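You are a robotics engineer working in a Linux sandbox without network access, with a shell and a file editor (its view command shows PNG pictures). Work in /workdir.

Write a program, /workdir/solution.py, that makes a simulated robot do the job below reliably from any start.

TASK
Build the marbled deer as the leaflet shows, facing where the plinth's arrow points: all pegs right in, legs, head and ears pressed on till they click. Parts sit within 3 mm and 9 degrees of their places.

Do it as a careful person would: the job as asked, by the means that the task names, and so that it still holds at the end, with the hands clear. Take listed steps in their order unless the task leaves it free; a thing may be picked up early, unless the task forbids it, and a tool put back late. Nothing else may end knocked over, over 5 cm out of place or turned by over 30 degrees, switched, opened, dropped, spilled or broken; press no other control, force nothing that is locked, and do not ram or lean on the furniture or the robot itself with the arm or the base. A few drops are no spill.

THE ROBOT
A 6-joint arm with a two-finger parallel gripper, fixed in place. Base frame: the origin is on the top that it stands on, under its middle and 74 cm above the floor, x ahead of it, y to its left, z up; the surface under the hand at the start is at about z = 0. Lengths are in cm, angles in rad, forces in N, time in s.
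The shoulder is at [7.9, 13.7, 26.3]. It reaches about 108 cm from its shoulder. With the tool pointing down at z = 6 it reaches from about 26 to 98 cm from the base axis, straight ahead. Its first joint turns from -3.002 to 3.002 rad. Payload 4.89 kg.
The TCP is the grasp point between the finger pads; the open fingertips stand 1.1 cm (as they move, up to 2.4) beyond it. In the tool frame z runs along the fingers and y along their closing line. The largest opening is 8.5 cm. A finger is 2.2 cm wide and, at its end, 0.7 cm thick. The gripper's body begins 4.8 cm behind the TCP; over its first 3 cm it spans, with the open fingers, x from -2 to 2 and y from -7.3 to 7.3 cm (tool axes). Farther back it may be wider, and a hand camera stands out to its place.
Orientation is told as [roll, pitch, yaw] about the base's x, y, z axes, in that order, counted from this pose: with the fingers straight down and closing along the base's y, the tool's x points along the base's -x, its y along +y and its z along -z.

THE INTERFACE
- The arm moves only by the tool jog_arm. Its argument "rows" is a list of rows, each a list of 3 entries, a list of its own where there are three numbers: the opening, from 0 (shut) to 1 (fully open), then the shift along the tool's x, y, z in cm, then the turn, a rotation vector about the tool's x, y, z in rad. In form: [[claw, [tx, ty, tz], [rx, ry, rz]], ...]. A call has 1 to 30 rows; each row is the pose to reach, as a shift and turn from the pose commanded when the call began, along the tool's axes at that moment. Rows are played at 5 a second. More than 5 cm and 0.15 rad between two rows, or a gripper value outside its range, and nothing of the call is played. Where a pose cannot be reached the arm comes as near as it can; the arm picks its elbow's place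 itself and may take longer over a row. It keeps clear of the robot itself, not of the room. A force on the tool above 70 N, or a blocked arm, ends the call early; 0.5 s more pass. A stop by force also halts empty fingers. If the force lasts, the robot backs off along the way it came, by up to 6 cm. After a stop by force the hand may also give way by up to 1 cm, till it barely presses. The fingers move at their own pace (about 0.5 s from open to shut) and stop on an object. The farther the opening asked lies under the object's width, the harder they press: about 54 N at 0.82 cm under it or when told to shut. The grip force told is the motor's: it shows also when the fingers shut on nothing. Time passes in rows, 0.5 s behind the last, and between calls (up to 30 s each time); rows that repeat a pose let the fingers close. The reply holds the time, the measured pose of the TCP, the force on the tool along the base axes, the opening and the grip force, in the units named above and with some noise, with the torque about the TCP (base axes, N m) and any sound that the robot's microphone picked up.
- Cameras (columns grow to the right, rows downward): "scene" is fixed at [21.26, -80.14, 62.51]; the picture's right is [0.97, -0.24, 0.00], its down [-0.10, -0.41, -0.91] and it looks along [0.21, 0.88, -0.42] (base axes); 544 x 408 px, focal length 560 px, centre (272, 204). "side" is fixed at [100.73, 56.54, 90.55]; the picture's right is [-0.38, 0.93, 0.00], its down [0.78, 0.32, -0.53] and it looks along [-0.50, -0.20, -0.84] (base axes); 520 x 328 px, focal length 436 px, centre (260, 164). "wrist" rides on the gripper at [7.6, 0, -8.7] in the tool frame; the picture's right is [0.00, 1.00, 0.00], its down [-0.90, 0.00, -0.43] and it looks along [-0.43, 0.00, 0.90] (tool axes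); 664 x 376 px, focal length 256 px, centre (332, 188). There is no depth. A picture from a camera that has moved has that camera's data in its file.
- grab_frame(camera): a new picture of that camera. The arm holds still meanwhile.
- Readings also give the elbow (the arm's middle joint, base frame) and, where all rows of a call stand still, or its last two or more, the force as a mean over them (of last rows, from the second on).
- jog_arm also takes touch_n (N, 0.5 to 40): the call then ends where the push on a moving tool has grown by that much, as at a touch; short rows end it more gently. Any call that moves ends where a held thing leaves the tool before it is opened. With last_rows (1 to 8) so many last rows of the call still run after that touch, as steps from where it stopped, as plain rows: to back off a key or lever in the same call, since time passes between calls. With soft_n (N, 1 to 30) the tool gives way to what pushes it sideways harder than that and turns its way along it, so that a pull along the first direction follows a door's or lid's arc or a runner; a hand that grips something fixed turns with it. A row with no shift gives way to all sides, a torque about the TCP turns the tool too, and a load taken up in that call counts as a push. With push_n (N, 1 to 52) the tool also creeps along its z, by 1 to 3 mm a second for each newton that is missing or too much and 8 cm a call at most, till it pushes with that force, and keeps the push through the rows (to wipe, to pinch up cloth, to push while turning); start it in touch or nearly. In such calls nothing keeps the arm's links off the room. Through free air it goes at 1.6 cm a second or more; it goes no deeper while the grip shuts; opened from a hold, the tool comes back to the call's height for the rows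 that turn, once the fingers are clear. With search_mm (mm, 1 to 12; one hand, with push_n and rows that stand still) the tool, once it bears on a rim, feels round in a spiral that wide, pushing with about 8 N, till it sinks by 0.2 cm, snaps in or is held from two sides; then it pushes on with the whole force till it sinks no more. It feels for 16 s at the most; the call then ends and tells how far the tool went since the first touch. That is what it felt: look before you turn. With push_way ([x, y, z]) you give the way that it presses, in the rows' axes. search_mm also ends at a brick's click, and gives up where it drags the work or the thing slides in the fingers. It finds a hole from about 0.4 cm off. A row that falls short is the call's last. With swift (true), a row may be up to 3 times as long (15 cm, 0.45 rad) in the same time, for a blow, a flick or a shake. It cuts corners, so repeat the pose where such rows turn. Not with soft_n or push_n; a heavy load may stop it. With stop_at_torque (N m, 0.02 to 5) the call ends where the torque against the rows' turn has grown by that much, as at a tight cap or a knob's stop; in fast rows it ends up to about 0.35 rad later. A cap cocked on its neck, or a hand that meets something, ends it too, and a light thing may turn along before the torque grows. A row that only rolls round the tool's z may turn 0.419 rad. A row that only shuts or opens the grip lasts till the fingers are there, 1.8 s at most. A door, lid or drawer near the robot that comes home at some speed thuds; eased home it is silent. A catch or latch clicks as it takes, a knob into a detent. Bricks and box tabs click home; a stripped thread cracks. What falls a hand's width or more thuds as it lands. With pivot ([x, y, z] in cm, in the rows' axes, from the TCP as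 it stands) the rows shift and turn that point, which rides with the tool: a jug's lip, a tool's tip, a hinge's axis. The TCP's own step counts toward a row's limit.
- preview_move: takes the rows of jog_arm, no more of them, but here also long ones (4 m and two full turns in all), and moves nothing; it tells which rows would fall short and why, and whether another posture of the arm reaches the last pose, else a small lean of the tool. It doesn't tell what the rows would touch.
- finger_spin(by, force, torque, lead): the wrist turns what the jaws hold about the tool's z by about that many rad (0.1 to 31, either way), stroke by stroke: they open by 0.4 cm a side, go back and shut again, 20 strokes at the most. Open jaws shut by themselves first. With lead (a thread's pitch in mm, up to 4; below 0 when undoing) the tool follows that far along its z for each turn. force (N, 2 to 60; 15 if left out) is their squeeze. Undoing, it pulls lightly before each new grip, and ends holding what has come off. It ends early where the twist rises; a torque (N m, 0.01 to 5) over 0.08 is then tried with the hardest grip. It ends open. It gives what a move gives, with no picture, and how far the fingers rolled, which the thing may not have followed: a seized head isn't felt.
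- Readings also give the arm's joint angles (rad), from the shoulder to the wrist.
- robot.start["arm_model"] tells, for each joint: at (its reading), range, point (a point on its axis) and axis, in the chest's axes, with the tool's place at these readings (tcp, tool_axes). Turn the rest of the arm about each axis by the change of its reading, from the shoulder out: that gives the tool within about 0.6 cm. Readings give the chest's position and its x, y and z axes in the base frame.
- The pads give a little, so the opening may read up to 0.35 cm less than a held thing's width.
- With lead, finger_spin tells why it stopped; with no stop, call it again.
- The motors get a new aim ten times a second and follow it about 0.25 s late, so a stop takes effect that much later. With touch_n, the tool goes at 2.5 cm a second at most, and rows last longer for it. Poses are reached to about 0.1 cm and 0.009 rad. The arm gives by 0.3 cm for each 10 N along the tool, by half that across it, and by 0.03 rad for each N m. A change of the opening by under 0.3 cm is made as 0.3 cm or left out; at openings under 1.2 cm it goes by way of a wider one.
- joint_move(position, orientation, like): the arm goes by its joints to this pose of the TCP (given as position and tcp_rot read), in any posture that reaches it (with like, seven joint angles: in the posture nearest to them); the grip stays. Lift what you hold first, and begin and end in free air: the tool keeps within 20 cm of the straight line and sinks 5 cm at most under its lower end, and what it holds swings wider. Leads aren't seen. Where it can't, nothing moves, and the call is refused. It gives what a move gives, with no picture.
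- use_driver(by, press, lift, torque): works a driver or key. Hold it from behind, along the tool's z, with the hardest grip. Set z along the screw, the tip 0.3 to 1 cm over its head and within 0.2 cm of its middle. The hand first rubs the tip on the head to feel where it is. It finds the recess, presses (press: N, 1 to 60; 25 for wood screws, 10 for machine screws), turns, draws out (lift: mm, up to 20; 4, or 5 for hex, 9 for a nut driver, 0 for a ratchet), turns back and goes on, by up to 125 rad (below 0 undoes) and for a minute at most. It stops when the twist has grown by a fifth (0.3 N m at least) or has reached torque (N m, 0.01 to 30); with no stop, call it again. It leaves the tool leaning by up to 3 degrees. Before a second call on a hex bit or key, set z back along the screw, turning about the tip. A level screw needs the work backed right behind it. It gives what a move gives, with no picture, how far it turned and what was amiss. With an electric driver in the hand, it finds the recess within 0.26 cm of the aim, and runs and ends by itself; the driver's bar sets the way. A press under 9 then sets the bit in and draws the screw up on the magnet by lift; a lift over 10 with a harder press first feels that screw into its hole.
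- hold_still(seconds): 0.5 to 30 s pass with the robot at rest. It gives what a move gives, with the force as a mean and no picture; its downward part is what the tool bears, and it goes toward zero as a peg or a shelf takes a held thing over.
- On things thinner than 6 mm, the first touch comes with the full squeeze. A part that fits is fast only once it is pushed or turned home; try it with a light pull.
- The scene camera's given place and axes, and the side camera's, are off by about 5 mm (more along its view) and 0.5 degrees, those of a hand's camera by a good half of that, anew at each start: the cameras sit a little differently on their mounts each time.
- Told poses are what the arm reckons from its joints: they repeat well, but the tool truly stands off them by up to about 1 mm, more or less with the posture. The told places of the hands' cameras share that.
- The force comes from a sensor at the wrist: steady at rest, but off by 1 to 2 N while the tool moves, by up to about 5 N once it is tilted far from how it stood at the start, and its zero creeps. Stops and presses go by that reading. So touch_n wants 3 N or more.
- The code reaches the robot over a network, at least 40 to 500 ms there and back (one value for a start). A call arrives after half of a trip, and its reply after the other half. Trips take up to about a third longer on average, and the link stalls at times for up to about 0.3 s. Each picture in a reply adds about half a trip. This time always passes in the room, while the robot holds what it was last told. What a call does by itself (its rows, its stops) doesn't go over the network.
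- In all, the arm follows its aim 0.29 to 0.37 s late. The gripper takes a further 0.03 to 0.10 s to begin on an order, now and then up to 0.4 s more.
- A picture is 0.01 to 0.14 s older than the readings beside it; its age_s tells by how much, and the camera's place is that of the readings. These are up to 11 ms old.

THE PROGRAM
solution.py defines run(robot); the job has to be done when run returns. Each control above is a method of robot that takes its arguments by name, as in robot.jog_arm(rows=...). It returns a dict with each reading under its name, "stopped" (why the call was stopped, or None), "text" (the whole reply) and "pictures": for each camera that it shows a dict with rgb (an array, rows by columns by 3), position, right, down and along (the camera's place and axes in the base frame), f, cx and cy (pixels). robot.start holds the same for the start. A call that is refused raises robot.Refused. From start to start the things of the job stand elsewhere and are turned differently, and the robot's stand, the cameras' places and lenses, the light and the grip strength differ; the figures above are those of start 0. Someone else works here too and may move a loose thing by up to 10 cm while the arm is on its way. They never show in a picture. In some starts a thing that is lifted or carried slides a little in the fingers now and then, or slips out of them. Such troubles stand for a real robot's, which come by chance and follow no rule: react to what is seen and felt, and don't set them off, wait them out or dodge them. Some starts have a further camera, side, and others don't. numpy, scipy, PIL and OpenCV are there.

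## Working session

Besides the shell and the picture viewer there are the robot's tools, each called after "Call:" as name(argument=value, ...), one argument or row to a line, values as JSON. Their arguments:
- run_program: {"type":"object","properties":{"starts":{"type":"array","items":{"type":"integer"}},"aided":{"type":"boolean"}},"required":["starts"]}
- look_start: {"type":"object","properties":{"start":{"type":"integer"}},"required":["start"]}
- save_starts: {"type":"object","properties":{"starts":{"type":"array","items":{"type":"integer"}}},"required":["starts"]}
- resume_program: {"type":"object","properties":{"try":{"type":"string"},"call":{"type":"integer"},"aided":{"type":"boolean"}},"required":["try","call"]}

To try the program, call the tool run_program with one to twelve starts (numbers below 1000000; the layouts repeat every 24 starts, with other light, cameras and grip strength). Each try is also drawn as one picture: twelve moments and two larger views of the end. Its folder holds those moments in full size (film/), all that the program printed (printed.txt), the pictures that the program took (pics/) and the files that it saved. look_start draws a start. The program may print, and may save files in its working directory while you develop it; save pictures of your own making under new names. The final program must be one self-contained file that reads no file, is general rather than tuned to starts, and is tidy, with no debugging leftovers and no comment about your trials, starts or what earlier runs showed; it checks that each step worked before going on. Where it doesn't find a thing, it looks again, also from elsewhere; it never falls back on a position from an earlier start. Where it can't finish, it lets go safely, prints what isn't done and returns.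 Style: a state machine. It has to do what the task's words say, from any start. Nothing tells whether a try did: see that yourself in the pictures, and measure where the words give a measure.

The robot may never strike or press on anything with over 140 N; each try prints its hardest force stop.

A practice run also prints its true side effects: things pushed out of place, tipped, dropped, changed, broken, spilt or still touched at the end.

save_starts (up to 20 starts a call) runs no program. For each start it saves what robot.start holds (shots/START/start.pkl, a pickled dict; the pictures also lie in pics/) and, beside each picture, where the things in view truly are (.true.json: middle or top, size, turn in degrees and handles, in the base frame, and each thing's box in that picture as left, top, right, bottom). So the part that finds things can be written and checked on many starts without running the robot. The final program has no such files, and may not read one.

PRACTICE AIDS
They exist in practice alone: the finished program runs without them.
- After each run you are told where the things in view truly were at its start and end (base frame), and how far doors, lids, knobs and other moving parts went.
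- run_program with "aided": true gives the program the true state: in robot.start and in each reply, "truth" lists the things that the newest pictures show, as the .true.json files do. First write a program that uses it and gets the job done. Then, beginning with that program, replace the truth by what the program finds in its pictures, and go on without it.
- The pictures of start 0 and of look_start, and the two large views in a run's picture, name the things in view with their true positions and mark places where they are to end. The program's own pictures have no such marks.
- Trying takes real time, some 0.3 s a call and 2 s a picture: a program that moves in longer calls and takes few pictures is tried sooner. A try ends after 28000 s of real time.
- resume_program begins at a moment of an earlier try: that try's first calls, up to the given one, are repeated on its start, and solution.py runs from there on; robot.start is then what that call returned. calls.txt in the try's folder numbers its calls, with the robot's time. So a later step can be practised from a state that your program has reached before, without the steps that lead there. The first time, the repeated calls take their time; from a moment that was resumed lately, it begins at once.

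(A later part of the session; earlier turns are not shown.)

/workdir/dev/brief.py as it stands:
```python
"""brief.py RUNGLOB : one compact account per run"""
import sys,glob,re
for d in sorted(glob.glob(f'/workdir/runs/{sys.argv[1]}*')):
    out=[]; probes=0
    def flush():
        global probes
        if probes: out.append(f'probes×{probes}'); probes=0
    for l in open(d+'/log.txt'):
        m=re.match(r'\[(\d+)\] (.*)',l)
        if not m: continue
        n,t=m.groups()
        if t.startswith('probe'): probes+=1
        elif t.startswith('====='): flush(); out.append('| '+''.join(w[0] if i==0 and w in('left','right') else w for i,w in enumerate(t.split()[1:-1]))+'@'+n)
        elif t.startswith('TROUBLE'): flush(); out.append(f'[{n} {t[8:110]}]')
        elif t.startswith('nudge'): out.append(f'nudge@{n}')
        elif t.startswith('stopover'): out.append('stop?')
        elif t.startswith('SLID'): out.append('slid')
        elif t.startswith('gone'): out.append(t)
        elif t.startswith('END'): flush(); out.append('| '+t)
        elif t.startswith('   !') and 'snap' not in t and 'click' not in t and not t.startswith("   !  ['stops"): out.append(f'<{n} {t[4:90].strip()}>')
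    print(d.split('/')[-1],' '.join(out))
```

Call:
run_program(
  starts=[170,154,147,148,149,150,151,152],
)

```text
start 170: the program did not end by itself; ended at 35327 s after 26263 calls; force stops 0; side effects: none; picture: runs/033_start170/film.png
truly, at the start (base frame, cm): deer plinth middle [5.6, 55.0, 1.6], turned 90.0 degrees; deer body middle [27.0, 44.8, 4.6], turned -55.0 degrees; bell collar middle [0.6, 40.5, 0.6], turned -52.0 degrees; deer antler middle [0.4, 79.2, 4.3], turned 61.0 degrees; deer arm middle [1.2, 96.6, 2.7], turned -21.0 degrees; deer antler middle [2.5, 83.1, 4.3], turned -119.0 degrees; deer arm middle [21.6, 67.5, 2.7], turned 83.0 degrees; deer muzzle middle [17.4, 57.6, 1.3], turned 128.0 degrees; deer tail middle [-15.9, 80.5, 1.0], turned -42.0 degrees; deer leg middle [18.3, 50.3, 2.9], turned 90.0 degrees; deer leg middle [11.2, 39.3, 1.6], turned 125.0 degrees; deer head middle [5.3, 27.8, 3.4], turned -145.0 degrees; deer ear middle [3.8, 77.6, 0.9], turned -171.0 degrees; deer ear middle [2.9, 90.3, 0.6], turned -75.0 degrees
truly, at the end (base frame, cm): deer plinth middle [5.5, 55.3, 1.6], turned 91.0 degrees; deer body middle [5.6, 55.2, 10.6], turned 91.0 degrees; bell collar middle [6.0, 55.2, 13.2], turned 91.0 degrees; deer antler middle [0.4, 79.1, 4.3], turned 61.0 degrees; deer arm middle [5.7, 50.8, 8.9], turned -88.0 degrees; deer antler middle [2.6, 83.1, 4.3], turned -119.0 degrees; deer arm middle [5.5, 59.7, 8.9], turned 89.0 degrees; deer muzzle middle [17.4, 57.6, 1.3], turned 128.0 degrees; deer tail middle [2.3, 55.1, 8.1], turned 92.0 degrees; deer leg middle [6.0, 57.4, 4.5], turned 91.0 degrees; deer leg middle [6.1, 53.2, 4.5], turned 91.0 degrees; deer head middle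 [5.5, 55.2, 16.9], turned 91.0 degrees; deer ear middle [13.9, 71.6, 0.5], turned 84.0 degrees; deer ear middle [-1.4, 82.7, 0.5], turned -42.0 degrees; parts block middle [4.3, 79.5, 1.2], turned 61.0 degrees; leaflet middle [-22.3, 46.1, 13.3], turned 93.0 degrees
tail: the tail is no longer where it was
left ear: the left ear is not in sight
left ear: the left ear is not in sight

start 154: the program ran to its end; ended at 2531 s after 1168 calls; force stops 0; side effects: none; picture: runs/033_start154/film.png
truly, at the start (base frame, cm): deer plinth middle [17.8, 56.1, 1.6], turned -169.0 degrees; deer body middle [12.9, 39.1, 4.6], turned 80.0 degrees; bell collar middle [18.8, 23.9, 0.6], turned -126.0 degrees; deer antler middle [10.6, 78.3, 4.3], turned 78.0 degrees; deer arm middle [38.8, 51.3, 2.7], turned 81.0 degrees; deer antler middle [11.5, 82.7, 4.3], turned -102.0 degrees; deer arm middle [37.1, 63.6, 2.7], turned 6.0 degrees; deer muzzle middle [30.0, 56.1, 1.3], turned -117.0 degrees; deer tail middle [34.6, 70.6, 1.0], turned -118.0 degrees; deer leg middle [23.4, 43.3, 1.6], turned 60.0 degrees; deer leg middle [28.4, 35.0, 2.9], turned 70.0 degrees; deer head middle [8.6, 26.8, 3.4], turned 121.0 degrees; deer ear middle [1.5, 80.1, 0.5], turned -16.0 degrees; deer ear middle [16.0, 89.4, 0.9], turned 135.0 degrees; leaflet middle [-11.9, 53.7, 13.3], turned 87.0 degrees; parts block middle [14.2, 79.8, 1.2], turned 78.0 degrees
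truly, at the end (base frame, cm): deer plinth middle [17.8, 56.1, 1.6], turned -169.0 degrees; deer body middle [17.8, 56.2, 10.6], turned -169.0 degrees; bell collar middle [17.7, 56.6, 13.2], turned -169.0 degrees; deer antler middle [15.9, 55.7, 22.6], turned -169.0 degrees; deer arm middle [22.2, 57.0, 8.9], turned 11.0 degrees; deer antler middle [19.9, 56.5, 22.6], turned 11.0 degrees; deer arm middle [13.4, 55.2, 8.9], turned -168.0 degrees; deer muzzle middle [17.2, 59.3, 16.1], turned -168.0 degrees; deer tail middle [18.5, 52.9, 8.1], turned -167.0 degrees; deer leg middle [15.7, 56.1, 4.5], turned -170.0 degrees; deer leg middle [19.8, 57.0, 4.5], turned -168.0 degrees; deer head middle [17.8, 56.1, 16.9], turned -169.0 degrees; deer ear middle [22.0, 56.9, 21.1], turned -171.0 degrees; deer ear middle [13.7, 55.3, 21.2], turned -170.0 degrees
left ear: the fingers did not close on the left ear as they should
left ear: the fingers did not close on the left ear as they should
left ear: the fingers did not close on the left ear as they should
right ear: the right ear is no longer in the fingers
right ear: the deer is not as it should be
The deer is built.

start 147: the program ran to its end; ended at 2400 s after 1218 calls; force stops 1, the hardest at 70 N; side effects: none; picture: runs/033_start147/film.png
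truly, at the start (base frame, cm): deer plinth middle [17.9, 54.7, 1.6], turned 73.0 degrees; deer body middle [20.0, 30.5, 4.6], turned -86.0 degrees; bell collar middle [7.6, 42.3, 0.6], turned 92.0 degrees; deer antler middle [9.0, 78.8, 4.3], turned 84.0 degrees; deer arm middle [5.0, 63.5, 2.7], turned -69.0 degrees; deer antler middle [9.5, 83.4, 4.3], turned -96.0 degrees; deer arm middle [26.6, 76.7, 2.7], turned -119.0 degrees; deer muzzle middle [-8.6, 79.4, 1.3], turned -81.0 degrees; deer tail middle [39.4, 61.9, 1.0], turned 59.0 degrees; deer leg middle [31.9, 53.8, 1.6], turned -127.0 degrees; deer leg middle [39.5, 44.1, 1.6], turned -25.0 degrees; deer head middle [7.3, 31.2, 3.4], turned 115.0 degrees; deer ear middle [5.8, 74.5, 0.5], turned -149.0 degrees; deer ear middle [-0.4, 88.0, 0.5], turned 132.0 degrees; leaflet middle [-14.0, 51.7, 13.3], turned 92.0 degrees; parts block middle [12.5, 80.8, 1.2], turned 84.0 degrees
truly, at the end (base frame, cm): deer plinth middle [17.9, 54.7, 1.6], turned 73.0 degrees; deer body middle [18.0, 54.7, 10.6], turned 73.0 degrees; bell collar middle [18.4, 54.6, 13.2], turned 73.0 degrees; deer antler middle [18.6, 56.7, 22.6], turned 73.0 degrees; deer arm middle [19.3, 59.0, 8.9], turned 73.0 degrees; deer antler middle [17.4, 52.9, 22.6], turned -107.0 degrees; deer arm middle [16.7, 50.5, 8.9], turned -107.0 degrees; deer muzzle middle [21.1, 53.8, 16.1], turned 72.0 degrees; deer tail middle [14.8, 55.8, 8.1], turned 72.0 degrees; deer leg middle [19.0, 56.6, 4.5], turned 71.0 degrees; deer leg middle [17.7, 52.6, 4.5], turned 72.0 degrees; deer head middle [17.9, 54.8, 16.9], turned 73.0 degrees; deer ear middle [16.7, 50.7, 21.1], turned 72.0 degrees; deer ear middle [19.2, 58.8, 21.1], turned 72.0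 degrees; leaflet middle [-14.0, 51.7, 13.3], turned 92.0 degrees
right leg: the part slipped out of the fingers
left ear: the part slipped out of the fingers
left ear: the part slipped out of the fingers
right ear: the right ear is no longer in the fingers
The deer is built.

start 148: the program ran to its end; ended at 2151 s after 993 calls; force stops 0; side effects: none; picture: runs/033_start148/film.png
truly, at the start (base frame, cm): deer plinth middle [17.6, 55.7, 1.6], turned 114.0 degrees; deer body middle [21.0, 20.6, 4.6], turned -28.0 degrees; bell collar middle [33.9, 44.7, 0.6], turned 147.0 degrees; deer antler middle [13.2, 79.1, 4.3], turned 81.0 degrees; deer arm middle [-12.5, 89.8, 2.7], turned -1.0 degrees; deer antler middle [14.0, 83.6, 4.3], turned -99.0 degrees; deer arm middle [35.9, 62.4, 2.7], turned -39.0 degrees; deer muzzle middle [35.5, 55.7, 1.3], turned 94.0 degrees; deer tail middle [-3.3, 80.4, 1.0], turned -147.0 degrees; deer leg middle [12.9, 39.9, 1.6], turned 90.0 degrees; deer leg middle [20.7, 30.1, 1.6], turned -136.0 degrees; deer head middle [4.4, 40.8, 3.4], turned -94.0 degrees; deer ear middle [2.9, 59.5, 0.5], turned 3.0 degrees; deer ear middle [11.9, 90.3, 0.5], turned -42.0 degrees
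truly, at the end (base frame, cm): deer plinth middle [17.6, 55.7, 1.6], turned 113.0 degrees; deer body middle [17.7, 55.7, 10.6], turned 113.0 degrees; bell collar middle [18.1, 55.8, 13.2], turned 113.0 degrees; deer antler middle [16.8, 57.4, 22.7], turned 112.0 degrees; deer arm middle [19.4, 51.6, 8.9], turned -68.0 degrees; deer antler middle [18.3, 53.7, 22.6], turned -68.0 degrees; deer arm middle [15.8, 59.7, 8.9], turned 113.0 degrees; deer muzzle middle [20.7, 56.8, 16.2], turned 112.0 degrees; deer tail middle [14.7, 54.3, 8.1], turned 114.0 degrees; deer leg middle [17.2, 57.8, 4.5], turned 113.0 degrees; deer leg middle [18.9, 53.9, 4.5], turned 113.0 degrees; deer head middle [17.6, 55.6, 16.9], turned 112.0 degrees; deer ear middle [19.2, 51.6, 21.1], turned 112.0 degrees; deer ear middle [16.0, 59.5, 21.2], turned 110.0 degrees; leaflet middle [-12.6, 47.8, 13.3], turned 83.0 degrees
muzzle: the muzzle is not in its place
muzzle: the muzzle can't be made out where it was
The deer is built.

start 149: the program ran to its end; ended at 2603 s after 1141 calls; force stops 0; side effects: none; picture: runs/033_start149/film.png
truly, at the start (base frame, cm): deer plinth middle [38.2, -49.1, 1.6], turned -40.0 degrees; deer body middle [26.9, -33.8, 4.6], turned -176.0 degrees; bell collar middle [0.8, -38.9, 0.6], turned -131.0 degrees; deer antler middle [59.9, -60.2, 4.3], turned -48.0 degrees; deer arm middle [48.9, -37.4, 2.7], turned -56.0 degrees; deer antler middle [63.0, -63.6, 4.3], turned 132.0 degrees; deer arm middle [31.1, -64.6, 2.7], turned -95.0 degrees; deer muzzle middle [35.9, -26.6, 1.3], turned -178.0 degrees; deer tail middle [55.1, -77.2, 1.0], turned 156.0 degrees; deer leg middle [20.1, -51.9, 1.6], turned 92.0 degrees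; deer leg middle [11.6, -41.3, 1.6], turned 118.0 degrees; deer head middle [19.3, -21.2, 3.4], turned 115.0 degrees; deer ear middle [54.9, -43.3, 0.5], turned -39.0 degrees; deer ear middle [70.3, -66.7, 0.5], turned 170.0 degrees; leaflet middle [60.8, -25.9, 13.3], turned -53.0 degrees
truly, at the end (base frame, cm): deer plinth middle [38.2, -49.1, 1.6], turned -40.0 degrees; deer body middle [38.1, -49.2, 10.6], turned -40.0 degrees; bell collar middle [37.8, -49.5, 13.2], turned -40.0 degrees; deer antler middle [39.6, -50.4, 22.6], turned -41.0 degrees; deer arm middle [41.7, -52.0, 8.9], turned -40.0 degrees; deer antler middle [36.6, -47.9, 22.6], turned 139.0 degrees; deer arm middle [34.7, -46.3, 8.9], turned 140.0 degrees; deer muzzle middle [36.0, -51.7, 16.1], turned -40.0 degrees; deer tail middle [40.3, -46.7, 8.1], turned -43.0 degrees; deer leg middle [39.5, -50.8, 4.5], turned -40.0 degrees; deer leg middle [36.3, -48.1, 4.5], turned -41.0 degrees; deer head middle [38.2, -49.1, 16.9], turned -41.0 degrees; deer ear middle [34.9, -46.4, 21.1], turned -41.0 degrees; deer ear middle [41.4, -51.9, 21.2], turned -40.0 degrees; leaflet middle [60.8, -25.9, 13.3], turned -53.0 degrees
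right ear: the part slipped out of the fingers
right ear: the right ear can't be made out where it was
right ear: the right ear can't be made out where it was
right ear: the fingers did not close on the right ear as they should
The deer is built.

start 150: the program ran to its end; ended at 1815 s after 1008 calls; force stops 0; side effects: none; picture: runs/033_start150/film.png
truly, at the start (base frame, cm): deer plinth middle [43.0, 33.5, 1.6], turned 43.0 degrees; deer body middle [25.5, 29.1, 4.6], turned -66.0 degrees; bell collar middle [33.4, -0.4, 0.6], turned 3.0 degrees; deer antler middle [56.1, 52.7, 4.3], turned 28.0 degrees; deer arm middle [52.3, 72.8, 2.7], turned -86.0 degrees; deer antler middle [60.1, 54.8, 4.3], turned -152.0 degrees; deer arm middle [63.1, 34.4, 2.7], turned 95.0 degrees; deer muzzle middle [56.8, 20.3, 1.3], turned -114.0 degrees; deer tail middle [29.8, 39.7, 1.0], turned -131.0 degrees; deer leg middle [39.0, 14.9, 1.6], turned -22.0 degrees; deer leg middle [34.0, 23.5, 1.6], turned -43.0 degrees; deer head middle [17.1, 21.0, 3.4], turned 146.0 degrees; deer ear middle [41.1, 45.8, 0.5], turned 156.0 degrees; deer ear middle [45.4, 65.0, 0.5], turned 15.0 degrees; parts block middle [59.7, 50.9, 1.2], turned 28.0 degrees; leaflet middle [19.5, 52.2, 13.3], turned 52.0 degrees
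truly, at the end (base frame, cm): deer plinth middle [43.0, 33.5, 1.6], turned 43.0 degrees; deer body middle [43.1, 33.4, 10.6], turned 43.0 degrees; bell collar middle [43.4, 33.2, 13.2], turned 43.0 degrees; deer antler middle [44.5, 34.9, 22.6], turned 43.0 degrees; deer arm middle [39.7, 30.5, 8.9], turned -139.0 degrees; deer antler middle [41.6, 32.1, 22.6], turned -137.0 degrees; deer arm middle [46.2, 36.6, 8.9], turned 45.0 degrees; deer muzzle middle [45.3, 31.1, 16.1], turned 43.0 degrees; deer tail middle [40.8, 35.9, 8.1], turned 43.0 degrees; deer leg middle [41.8, 31.7, 4.5], turned 42.0 degrees; deer leg middle [44.9, 34.6, 4.5], turned 44.0 degrees; deer head middle [43.0, 33.5, 16.9], turned 43.0 degrees; deer ear middle [40.0, 30.6, 21.1], turned 44.0 degrees; deer ear middle [46.1, 36.4, 21.1], turned 45.0 degrees
The deer is built.

start 151: the program ran to its end; ended at 1147 s after 582 calls; force stops 0; side effects: none; picture: runs/033_start151/film.png
truly, at the start (base frame, cm): deer plinth middle [14.2, 60.7, 1.6], turned 89.0 degrees; deer body middle [32.5, 41.4, 4.6], turned -3.0 degrees; bell collar middle [27.2, 52.4, 0.6], turned 166.0 degrees; deer antler middle [12.2, 81.3, 4.3], turned 91.0 degrees; deer arm middle [8.0, 45.2, 2.7], turned -162.0 degrees; deer antler middle [12.1, 85.8, 4.3], turned -89.0 degrees; deer arm middle [1.0, 72.0, 2.7], turned 93.0 degrees; deer muzzle middle [30.8, 62.4, 1.3], turned -43.0 degrees; deer tail middle [29.6, 80.1, 1.0], turned 27.0 degrees; deer leg middle [18.1, 47.9, 1.6], turned -111.0 degrees; deer leg middle [14.5, 35.8, 2.9], turned 79.0 degrees; deer head middle [4.0, 35.8, 3.4], turned -170.0 degrees; deer ear middle [2.2, 57.9, 0.5], turned -13.0 degrees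; deer ear middle [4.3, 79.5, 0.5], turned 91.0 degrees
truly, at the end (base frame, cm): deer plinth middle [14.2, 60.7, 1.6], turned 89.0 degrees; deer body middle [14.3, 60.7, 10.6], turned 89.0 degrees; bell collar middle [14.7, 60.7, 13.2], turned 88.0 degrees; deer antler middle [12.2, 81.3, 4.3], turned 91.0 degrees; deer arm middle [14.4, 65.2, 8.9], turned 87.0 degrees; deer antler middle [12.1, 85.8, 4.3], turned -89.0 degrees; deer arm middle [14.1, 56.3, 8.9], turned -94.0 degrees; deer muzzle middle [30.8, 62.4, 1.3], turned -43.0 degrees; deer tail middle [10.9, 60.8, 8.1], turned 89.0 degrees; deer leg middle [14.7, 62.8, 4.5], turned 86.0 degrees; deer leg middle [14.6, 58.6, 4.5], turned 88.0 degrees; deer head middle [14.1, 60.8, 16.9], turned 88.0 degrees; deer ear middle [1.4, 58.4, 0.5], turned -10.0 degrees; deer ear middle [14.3, 65.1, 21.1], turned 88.0 degrees; leaflet middle [-13.6, 65.8, 13.3], turned 90.0 degrees
right ear: there is no way to carry the right ear
right ear: there is no place to lay the right ear aside
right ear: there is no place to lay the right ear aside
right ear: there is no place to lay the right ear aside
right ear: there is no place to lay the right ear aside
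right ear: there is no place to lay the right ear aside
right ear: there is no place to lay the right ear aside
Not done: right ear, left antler, right antler, muzzle

start 152: the program ran to its end; ended at 1944 s after 839 calls; force stops 0; side effects: none; picture: runs/033_start152/film.png
truly, at the start (base frame, cm): deer plinth middle [49.9, 34.9, 1.6], turned 45.0 degrees; deer body middle [55.9, 22.6, 4.6], turned 79.0 degrees; bell collar middle [39.0, 26.8, 0.6], turned -91.0 degrees; deer antler middle [61.2, 54.3, 4.3], turned 52.0 degrees; deer arm middle [66.6, 33.7, 2.7], turned -25.0 degrees; deer antler middle [64.0, 57.8, 4.3], turned -128.0 degrees; deer arm middle [47.3, 47.0, 2.7], turned 44.0 degrees; deer muzzle middle [33.7, 39.1, 1.3], turned 167.0 degrees; deer tail middle [60.9, 30.0, 1.0], turned 167.0 degrees; deer leg middle [48.7, 17.3, 1.6], turned 141.0 degrees; deer leg middle [50.4, 5.8, 1.6], turned -130.0 degrees; deer head middle [30.2, 17.2, 3.4], turned 52.0 degrees; deer ear middle [49.7, 53.4, 0.5], turned -119.0 degrees; deer ear middle [52.1, 74.0, 0.5], turned -82.0 degrees; leaflet middle [26.5, 54.4, 13.3], turned 51.0 degrees
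truly, at the end (base frame, cm): deer plinth middle [49.9, 35.0, 1.6], turned 45.0 degrees; deer body middle [50.0, 34.9, 10.6], turned 45.0 degrees; bell collar middle [50.3, 34.5, 13.2], turned 45.0 degrees; deer antler middle [51.3, 36.3, 22.6], turned 45.0 degrees; deer arm middle [46.8, 31.7, 8.9], turned -134.0 degrees; deer antler middle [48.5, 33.5, 22.6], turned -135.0 degrees; deer arm middle [53.0, 38.1, 8.9], turned 45.0 degrees; deer muzzle middle [52.3, 32.6, 16.1], turned 47.0 degrees; deer tail middle [47.6, 37.2, 8.1], turned 45.0 degrees; deer leg middle [51.8, 36.1, 4.5], turned 45.0 degrees; deer leg middle [48.8, 33.1, 4.5], turned 45.0 degrees; deer head middle [49.9, 34.9, 16.9], turned 45.0 degrees; deer ear middle [46.9, 31.9, 21.1], turned 45.0 degrees; deer ear middle [52.9, 37.9, 21.1], turned 42.0 degrees; leaflet middle [26.5, 54.4, 13.3], turned 51.0 degrees
right ear: the part slipped out of the fingers
right ear: the part slipped out of the fingers
The deer is built.
```

```bash
cd /workdir; du -sh runs/033_start170; df -h /workdir | tail -1; python3 dev/brief.py 033_start170 | cut -c1-900; awk '/===== left ear/{n++} n>=2' runs/033_start170/log.txt | grep -v "no way" | cut -c1-150 | head -60; echo ...; tail -12 runs/033_start170/log.txt | cut -c1-150
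```

```text
6.3G	runs/033_start170
/dev/vda        252G   17G   65G  21% /
033_start170 | rearEARLY@84 | learEARLY@132 nudge@142 | lleg@166 | rleg@207 | body@255 slid | larm@298 | rarm@334 | tail@371 [374 examine the tail is no longer where it was] slid probes×1 | collar@468 | head@510 slid | lear@564 [564 choose the left ear is not in sight] [595 choose the left ear is not in sight]
[564] ===== left ear  1382
[564] TROUBLE choose the left ear is not in sight
[583] round deer 0.919 0.04 0.007
[583] CHECK right ear 0.117 151.0 [ 0.003 -0.002 -0.008  0.    -0.    -0.   ] deer 0.92
[583] NOT ON right ear
[583] CHECK left ear 0.217 151.0 [ 0.01   0.029 -0.017  0.001 -0.001  0.   ] deer 0.92
[583] NOT ON left ear
[583] CHECK tail 0.907 85.0 [-0.092 -0.003 -0.143 -0.045 -0.004  0.056] deer 0.921
[583] CHECK right arm 0.965 209.0 [-0.084  0.094 -0.102 -0.003  0.063  0.02 ] deer 0.926
[583] CHECK left arm 0.971 209.0 [-0.053 -0.046 -0.112  0.006  0.052 -0.012] deer 0.922
[595] TROUBLE choose the left ear is not in sight
[614] round deer 0.92 0.031 0.007
[614] CHECK right ear 0.124 151.0 [ 0.005 -0.003 -0.015  0.001 -0.     0.002] deer 0.923
[614] NOT ON right ear
[614] CHECK left ear 0.312 107.0 [ 0.029  0.089  1.218  0.071 -0.128  0.03 ] deer 0.924
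[614] NOT ON left ear
[614] CHECK tail 0.967 85.0 [-0.078  0.008 -0.147 -0.028 -0.01   0.041] deer 0.924
[614] CHECK right arm 0.959 209.0 [-0.102  0.078 -0.105 -0.009  0.066 -0.011] deer 0.925
[614] CHECK left arm 0.969 210.0 [-0.056 -0.047 -0.111  0.003  0.054 -0.025] deer 0.926
[632] inspect right ear 0.959 [0.19 0.98 0.09 0.63] [('left ear', 0.69, -0.2)]
[632]    next to block 0.983 441.0 [-0.07  0.06 -0.03  0.    0.   -0.  ]
[638] inspect right ear 0.961 [0.19 0.98 0.09 0.61] [('left ear', 0.71, -0.2)]
[638]    next to block 0.981 363.0 [-0.    0.01  0.01  0.    0.    0.  ]
[644] inspect right ear 0.938 [0.2  0.98 0.09 0.62] [('left ear', 0.71, -0.2)]
[644]    next to block 0.965 451.0 [ 0.01  0.02 -0.   -0.   -0.   -0.  ]
[650] inspect right ear 0.961 [0.19 0.98 0.09 0.61] [('left ear', 0.71, -0.2)]
[650]    next to block 0.968 380.0 [ 0.    0.   -0.01  0.    0.    0.  ]
[656] inspect right ear 0.943 [0.19 0.98 0.09 0.64] [('left ear', 0.6, -0.0)]
[656]    next to block 0.976 512.0 [-0.01 -0.02 -0.   -0.   -0.   -0.  ]
[662] inspect right ear 0.912 [0.2  0.98 0.09 0.64] [('left ear', 0.69, -0.2)]
[662]    next to block 0.971 430.0 [-0.    0.05 -0.    0.    0.    0.  ]
[668] inspect right ear 0.948 [0.19 0.98 0.1  0.64] [('left ear', 0.57, -0.0)]
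[668]    next to block 0.973 521.0 [-0.01 -0.05  0.01 -0.   -0.   -0.  ]
[674] inspect right ear 0.902 [0.19 0.98 0.09 0.63] [('left ear', 0.67, -0.2)]
[674]    next to block 0.974 431.0 [0.01 0.04 0.   0.   0.   0.  ]
[680] inspect right ear 0.953 [0.2  0.98 0.1  0.62] [('left ear', 0.58, -0.0)]
[680]    next to block 0.972 510.0 [-0.   -0.03 -0.   -0.   -0.   -0.  ]
[686] inspect right ear 0.932 [0.19 0.98 0.09 0.64] [('left ear', 0.68, -0.2)]
[686]    next to block 0.965 430.0 [-0.01  0.03 -0.    0.    0.    0.  ]
[692] inspect right ear 0.94 [0.19 0.98 0.09 0.64] [('left ear', 0.6, -0.0)]
[692]    next to block 0.97 514.0 [ 0.01 -0.05  0.02 -0.   -0.   -0.  ]
[698] inspect right ear 0.914 [0.19 0.98 0.09 0.62] [('left ear', 0.68, -0.2)]
[698]    next to block 0.972 429.0 [ 0.01  0.03 -0.02  0.    0.    0.  ]
[704] inspect right ear 0.933 [0.19 0.98 0.1  0.63] [('left ear', 0.7, -0.2)]
[704]    next to block 0.973 514.0 [-0.   -0.03 -0.01 -0.   -0.   -0.  ]
[710] inspect right ear 0.917 [0.19 0.98 0.09 0.63] [('left ear', 0.68, -0.2)]
[710]    next to block 0.97 431.0 [0.   0.02 0.02 0.   0.   0.  ]
[716] inspect right ear 0.939 [0.2  0.98 0.1  0.63] [('left ear', 0.57, -0.0)]
[716]    next to block 0.975 510.0 [-0.    0.01 -0.03 -0.   -0.   -0.  ]
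[722] inspect right ear 0.904 [0.19 0.98 0.09 0.65] [('left ear', 0.67, -0.2)]
[722]    next to block 0.927 434.0 [ 0.01 -0.01  0.04 -0.   -0.    0.  ]
[728] inspect right ear 0.956 [0.19 0.98 0.09 0.61] [('left ear', 0.59, -0.0)]
[728]    next to block 0.967 515.0 [-0.01  0.   -0.02  0.    0.    0.  ]
[734] inspect right ear 0.908 [0.19 0.98 0.09 0.65] [('left ear', 0.67, -0.2)]
[734]    next to block 0.98 429.0 [-0.03  0.02 -0.01  0.    0.    0.  ]
[740] inspect right ear 0.941 [0.19 0.98 0.09 0.63] [('left ear', 0.57, -0.0)]
[740]    next to block 0.978 514.0 [ 0.02 -0.03  0.03 -0.   -0.   -0.  ]
[746] inspect right ear 0.921 [0.19 0.98 0.09 0.65] [('left ear', 0.69, -0.2)]
[746]    next to block 0.977 433.0 [-0.01  0.03 -0.02  0.    0.    0.  ]
[752] inspect right ear 0.946 [0.2  0.98 0.1  0.62] [('left ear', 0.71, -0.2)]
...
[26228] inspect right ear 0.94 [0.2  0.97 0.1  0.64] [('left ear', 0.59, -0.0)]
[26228]    next to block 0.969 507.0 [-0.    0.02 -0.02 -0.   -0.   -0.  ]
[26234] inspect right ear 0.925 [0.19 0.98 0.08 0.57] [('left ear', 0.69, -0.2)]
[26234]    next to block 0.964 428.0 [ 0. -0. -0.  0.  0.  0.]
[26240] inspect right ear 0.943 [0.2  0.98 0.1  0.64] [('left ear', 0.71, -0.2)]
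[26240]    next to block 0.962 490.0 [-0.01 -0.02  0.02  0.   -0.   -0.  ]
[26246] inspect right ear 0.913 [0.19 0.98 0.09 0.61] [('left ear', 0.68, -0.2)]
[26246]    next to block 0.968 428.0 [ 0.01  0.01 -0.01 -0.    0.    0.  ]
[26252] inspect right ear 0.943 [0.19 0.98 0.1  0.63] [('left ear', 0.57, -0.0)]
[26252]    next to block 0.968 508.0 [-0.01 -0.    0.   -0.   -0.   -0.  ]
[26258] inspect right ear 0.916 [0.19 0.98 0.09 0.59] [('left ear', 0.66, -0.2)]
[26258]    next to block 0.974 426.0 [ 0.    0.01 -0.01  0.    0.    0.  ]
```

```bash
cd /workdir; python3 dev/brief.py 033_start151 | cut -c1-600; awk '/===== right ear/{p=1} p' runs/033_start151/log.txt | cut -c1-150 | uniq -c | head -30; tail -8 runs/033_start151/calls.log | cut -c1-170; sed -n 175,270p dev/src/e_arm.py
```

```text
033_start151 | lleg@79 stop? stop? | rleg@174 | body@216 | larm@266 | rarm@309 slid | tail@348 | collar@389 | head@429 slid | lear@486 stop? stop? slid | rear@557 stop? [577 set_down there is no way to carry the right ear] [577 recover there is no place to lay the right ear aside] [577 recover there is no place to lay the right ear aside] [577 recover there is no place to lay the right ear aside] [577 recover there is no place to lay the right ear aside] [577 recover there is no place to lay the right ear aside] [577 recover there is no place to lay the right ear aside] | END 1183 {'right ear'
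      1 [557] ===== right ear  1097
      1 [564] inspect right ear 0.936 [0.19 0.98 0.09 0.58] [('right ear', 0.34, -0.2)]
      1 [564] stopover inf 7.183 [0.19 0.98 0.09 0.7 ]
      1 [567] grasp 2.0 width 2.099 line [ 0.7 -0.1  0.7] along [-0.1 -1.  -0.1] lean 0.107
      1 [568] before grip 0.977 103.0 [-0.005  0.001  0.011]
      1 [572] touched down -0.003
      1 [575] gripped -0.099
      1 [577] in hand 0.934 0.932 0.0 [-0.02 -0.   -0.01 -0.    0.01 -0.02] [-0.04 -0.03 -0.05  0.01  0.    0.  ]
      1 [577] no way False
      1 [577] TROUBLE set_down there is no way to carry the right ear
      6 [577] no way False
      1 [577] TROUBLE recover there is no place to lay the right ear aside
      6 [577] no way False
      1 [577] TROUBLE recover there is no place to lay the right ear aside
      6 [577] no way False
      1 [577] TROUBLE recover there is no place to lay the right ear aside
      6 [577] no way False
      1 [577] TROUBLE recover there is no place to lay the right ear aside
      6 [577] no way False
      1 [577] TROUBLE recover there is no place to lay the right ear aside
      6 [577] no way False
      1 [577] TROUBLE recover there is no place to lay the right ear aside
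      6 [577] no way False
      1 [582] END 1183 {'right ear': 7} []
[573] t=1113.5 jog_arm 1  p=[2.09, 57.82, 2.66] F=[-0.8, -0.6, 0.6] M=[0.1, -0.08, 0.04] w=3.28 g=0.1  
[574] t=1116.1 jog_arm 7  p=[2.09, 57.81, 2.66] F=[-0.74, -0.72, 0.53] M=[0.13, -0.08, 0.04] w=2.0 g=35.9  
[575] t=1117.2 jog_arm 2  p=[2.09, 57.81, 2.65] F=[-0.75, -0.73, 0.63] M=[0.09, -0.09, 0.04] w=2.0 g=35.9  
[576] t=1119.2 jog_arm 7  p=[2.06, 57.78, 5.67] F=[-1.1, -0.5, 0.2] M=[0.09, -0.12, 0.02] w=2.0 g=35.3  
[578] t=1140.8 jog_arm 6  p=[2.06, 57.77, 5.65] F=[-0.93, -0.62, 0.46] M=[0.06, -0.11, 0.01] w=2.89 g=0.0  
[579] t=1141.9 jog_arm 2  p=[2.06, 57.77, 5.65] F=[-0.97, -0.59, 0.49] M=[0.1, -0.09, 0.02] w=2.89 g=0.1  
[580] t=1143.9 jog_arm 7  p=[1.69, 57.9, 9.62] F=[-1.2, -0.3, 1.1] M=[0.04, -0.13, 0.05] w=2.89 g=0.0  
[582] t=1147.1 jog_arm 12  p=[1.74, 57.93, 37.98] F=[-1.0, -0.7, 0.8] M=[0.12, -0.12, 0.03] w=8.48 g=0.2  
def polar(p):
    return np.array([np.hypot(p[0] - BASE[0], p[1]), np.arctan2(p[1], p[0] - BASE[0]), p[2]])


def inward(place):
    """The level direction in which a place comes nearer to the middle of the arm's reach."""
    return unit((BASE - place) * [1, 1, 0]) * np.sign(polar(place)[0] - 55)


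def lean(poses):
    return np.arccos(np.clip(-poses[..., 2, 2], -1, 1))


def upright(T, height):
    """The hand pointing straight down over T, at that height, with its roll kept."""
    z = T[:3, 2]
    axis = np.cross(z, -Z)
    R = turn(axis / max(np.linalg.norm(axis), 1e-9) * np.arccos(np.clip(-z[2], -1, 1))) @ T[:3, :3]
    return frame((T[0, 3], T[1, 3], height), R)


def climb(T, height, balls, solids):
    """Short steps from T up toward that height and toward upright, each to where the arm has the most room."""
    shifts = np.array(list(itertools.product((0, -1, 1), repeat=3))) * [1.2, 1.2, 2]
    turns, poses = turn(0.1 * np.r_[[0 * Z], BOX_FACES]), [T]
    for _ in range(60):
        near = np.array([frame(poses[-1][:3, 3] + shift, R @ poses[-1][:3, :3]) for R in turns for shift in shifts])
        gaps, places = clearance(near, balls, solids), near[:, :3, 3]
        worth = (np.minimum(gaps, 3) + 0.3 * np.minimum(places[:, 2], height) - 0.15 * np.linalg.norm((places - T[:3, 3])[:, :2], axis=1)
                 - 2.5 * lean(near) - 3 * ramp(np.nan_to_num(joints(near))[:, 2], 0.8, 0.2) - 0.02 * np.sign(np.arange(len(near))))
        best = np.argmax(np.where(gaps > np.clip(gaps[0] - 0.05, -50, 1.5), worth, -np.inf))
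        if best == 0:
            break
        poses.append(near[best])
    return poses


def detours(T, count, chance):
    """Poses near T that a way may lead through: some above it, and some at random."""
    radius, _, height = polar(T[:3, 3])
    easing = inward(T[:3, 3]) * abs(np.clip(radius, 45, 70) - radius)
    poses = [T @ frame(-Z * back) for back in (3, 7)] + [shifted(T, Z * up) for up in (2, 5, 9, 14, 20, 28)]
    poses += [shifted(upright(T, height + up), easing * share) for up in (5, 12, 22, 34) for share in (0.4, 1)]
    poses += [frame(BASE, Z * swing) @ shifted(T, Z * up - BASE) for swing in (-0.8, -0.3, 0.3, 0.8) for up in (0, 4)] * (count > 0)
    for _ in range(count):
        shift = chance.uniform([-1, -1, -0.2], [1, 1, 1.6]) * chance.choice([6, 12, 22])
        start = T if chance.random() < 0.5 else upright(T, height)
        poses.append(frame(T[:3, 3] + shift, turn(chance.normal(0, 1, 3) * [0.15, 0.15, 0.7]) @ start[:3, :3]))
    return poses


def route(A, B, balls, solids, floor=0.0):
    """Poses that lead from A to B clear of everything and, away from the ends, above floor; or None."""
    end_gaps, ends = clearance([A, B], balls, solids), np.array([A[:3, 3], B[:3, 3]])

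    def free(poses):
        places = np.array(poses)[:, None, :3, 3]
        needed = np.minimum((end_gaps - 0.2 + 0.25 * np.linalg.norm(places - ends, axis=2)).min(1), margin)
        lowest = np.minimum((ends[:, 2] - 4 + np.linalg.norm((places - ends)[..., :2], axis=2)).min(1), floor)
        return (places[:, 0, 2] >= lowest) & (clearance(poses, balls, solids) >= needed)

    def leg(P, Q):
        distance, angle = apart(P, Q)
        poses = straight(P, Q) if angle < 0.6 and distance < 15 else by_joints(P, Q)
        smooth = (np.abs(np.diff(joints(np.array([P] + poses)), axis=0)) < 0.5).all()
        return poses if smooth and free(poses).all() else None

    if end_gaps.min() < -50:
        return None
    chance = np.random.default_rng(0)
    for count, margin in ((0, 2.0), (25, 1.5)):
        nodes = detours(A, count, chance) + detours(B, count, chance)
        nodes = np.array([A, B] + list(itertools.compress(nodes, free(nodes))))
        q, places = joints(nodes), nodes[:, :3, 3]
        lengths = 2 + np.linalg.norm(places[:, None] - places, axis=2) + 8 * np.linalg.norm(q[:, None] - q, axis=2)
        legs = {}
        while len(legs) < 350:
            before = dijkstra(lengths, indices=1, return_predecessors=True)[1]
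            if before[0] < 0:
                break
            poses, here = [], 0
            while here != 1:
                key = here, before[here]
                if key not in legs:
                    legs[key] = leg(nodes[here], nodes[before[here]])
                if legs[key] is None:
                    lengths[key] = lengths[key[::-1]] = 0
                    break
                poses, here = poses + legs[key], before[here]
            else:
                return poses
    return None
```

```bash
cd /workdir; ls; ls dev dev/src; wc -l dev/src/*; df -h /workdir | tail -1
```

```text
dev
mont.py
pics
runs
shots
solution.py
start0
tab.py
dev:
base.py
brief.py
build.py
bundle.py
cases.py
collect.py
devkit.py
drops.py
drops2.py
drops3.py
eargrips.py
ed.py
fitshape.py
inhand.py
lateral.py
lib.py
main_aided.py
main_collect.py
main_dev.py
main_survey.py
main_x.py
objs.pkl
old_builder.py
params.pkl
params1.pkl
pic.py
shapes0.py
shapes1.py
sheet.py
show.py
src
src_020
src_026
src_027
src_028
src_031
src_033
t.py
t2.py
t3.py
tri.py

dev/src:
a_geometry.py
b_parts.py
c_edges.py
d_fit.py
e_arm.py
f_hand.py
g_grasps.py
h_recognise.py
head.py
i_survey.py
j_table.py
k_scout.py
l_builder.py
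   204 dev/src/a_geometry.py
   140 dev/src/b_parts.py
   190 dev/src/c_edges.py
    80 dev/src/d_fit.py
   266 dev/src/e_arm.py
   141 dev/src/f_hand.py
   274 dev/src/g_grasps.py
   232 dev/src/h_recognise.py
    12 dev/src/head.py
   123 dev/src/i_survey.py
   148 dev/src/j_table.py
   305 dev/src/k_scout.py
   601 dev/src/l_builder.py
  2716 total
/dev/vda        252G   17G   65G  21% /
```

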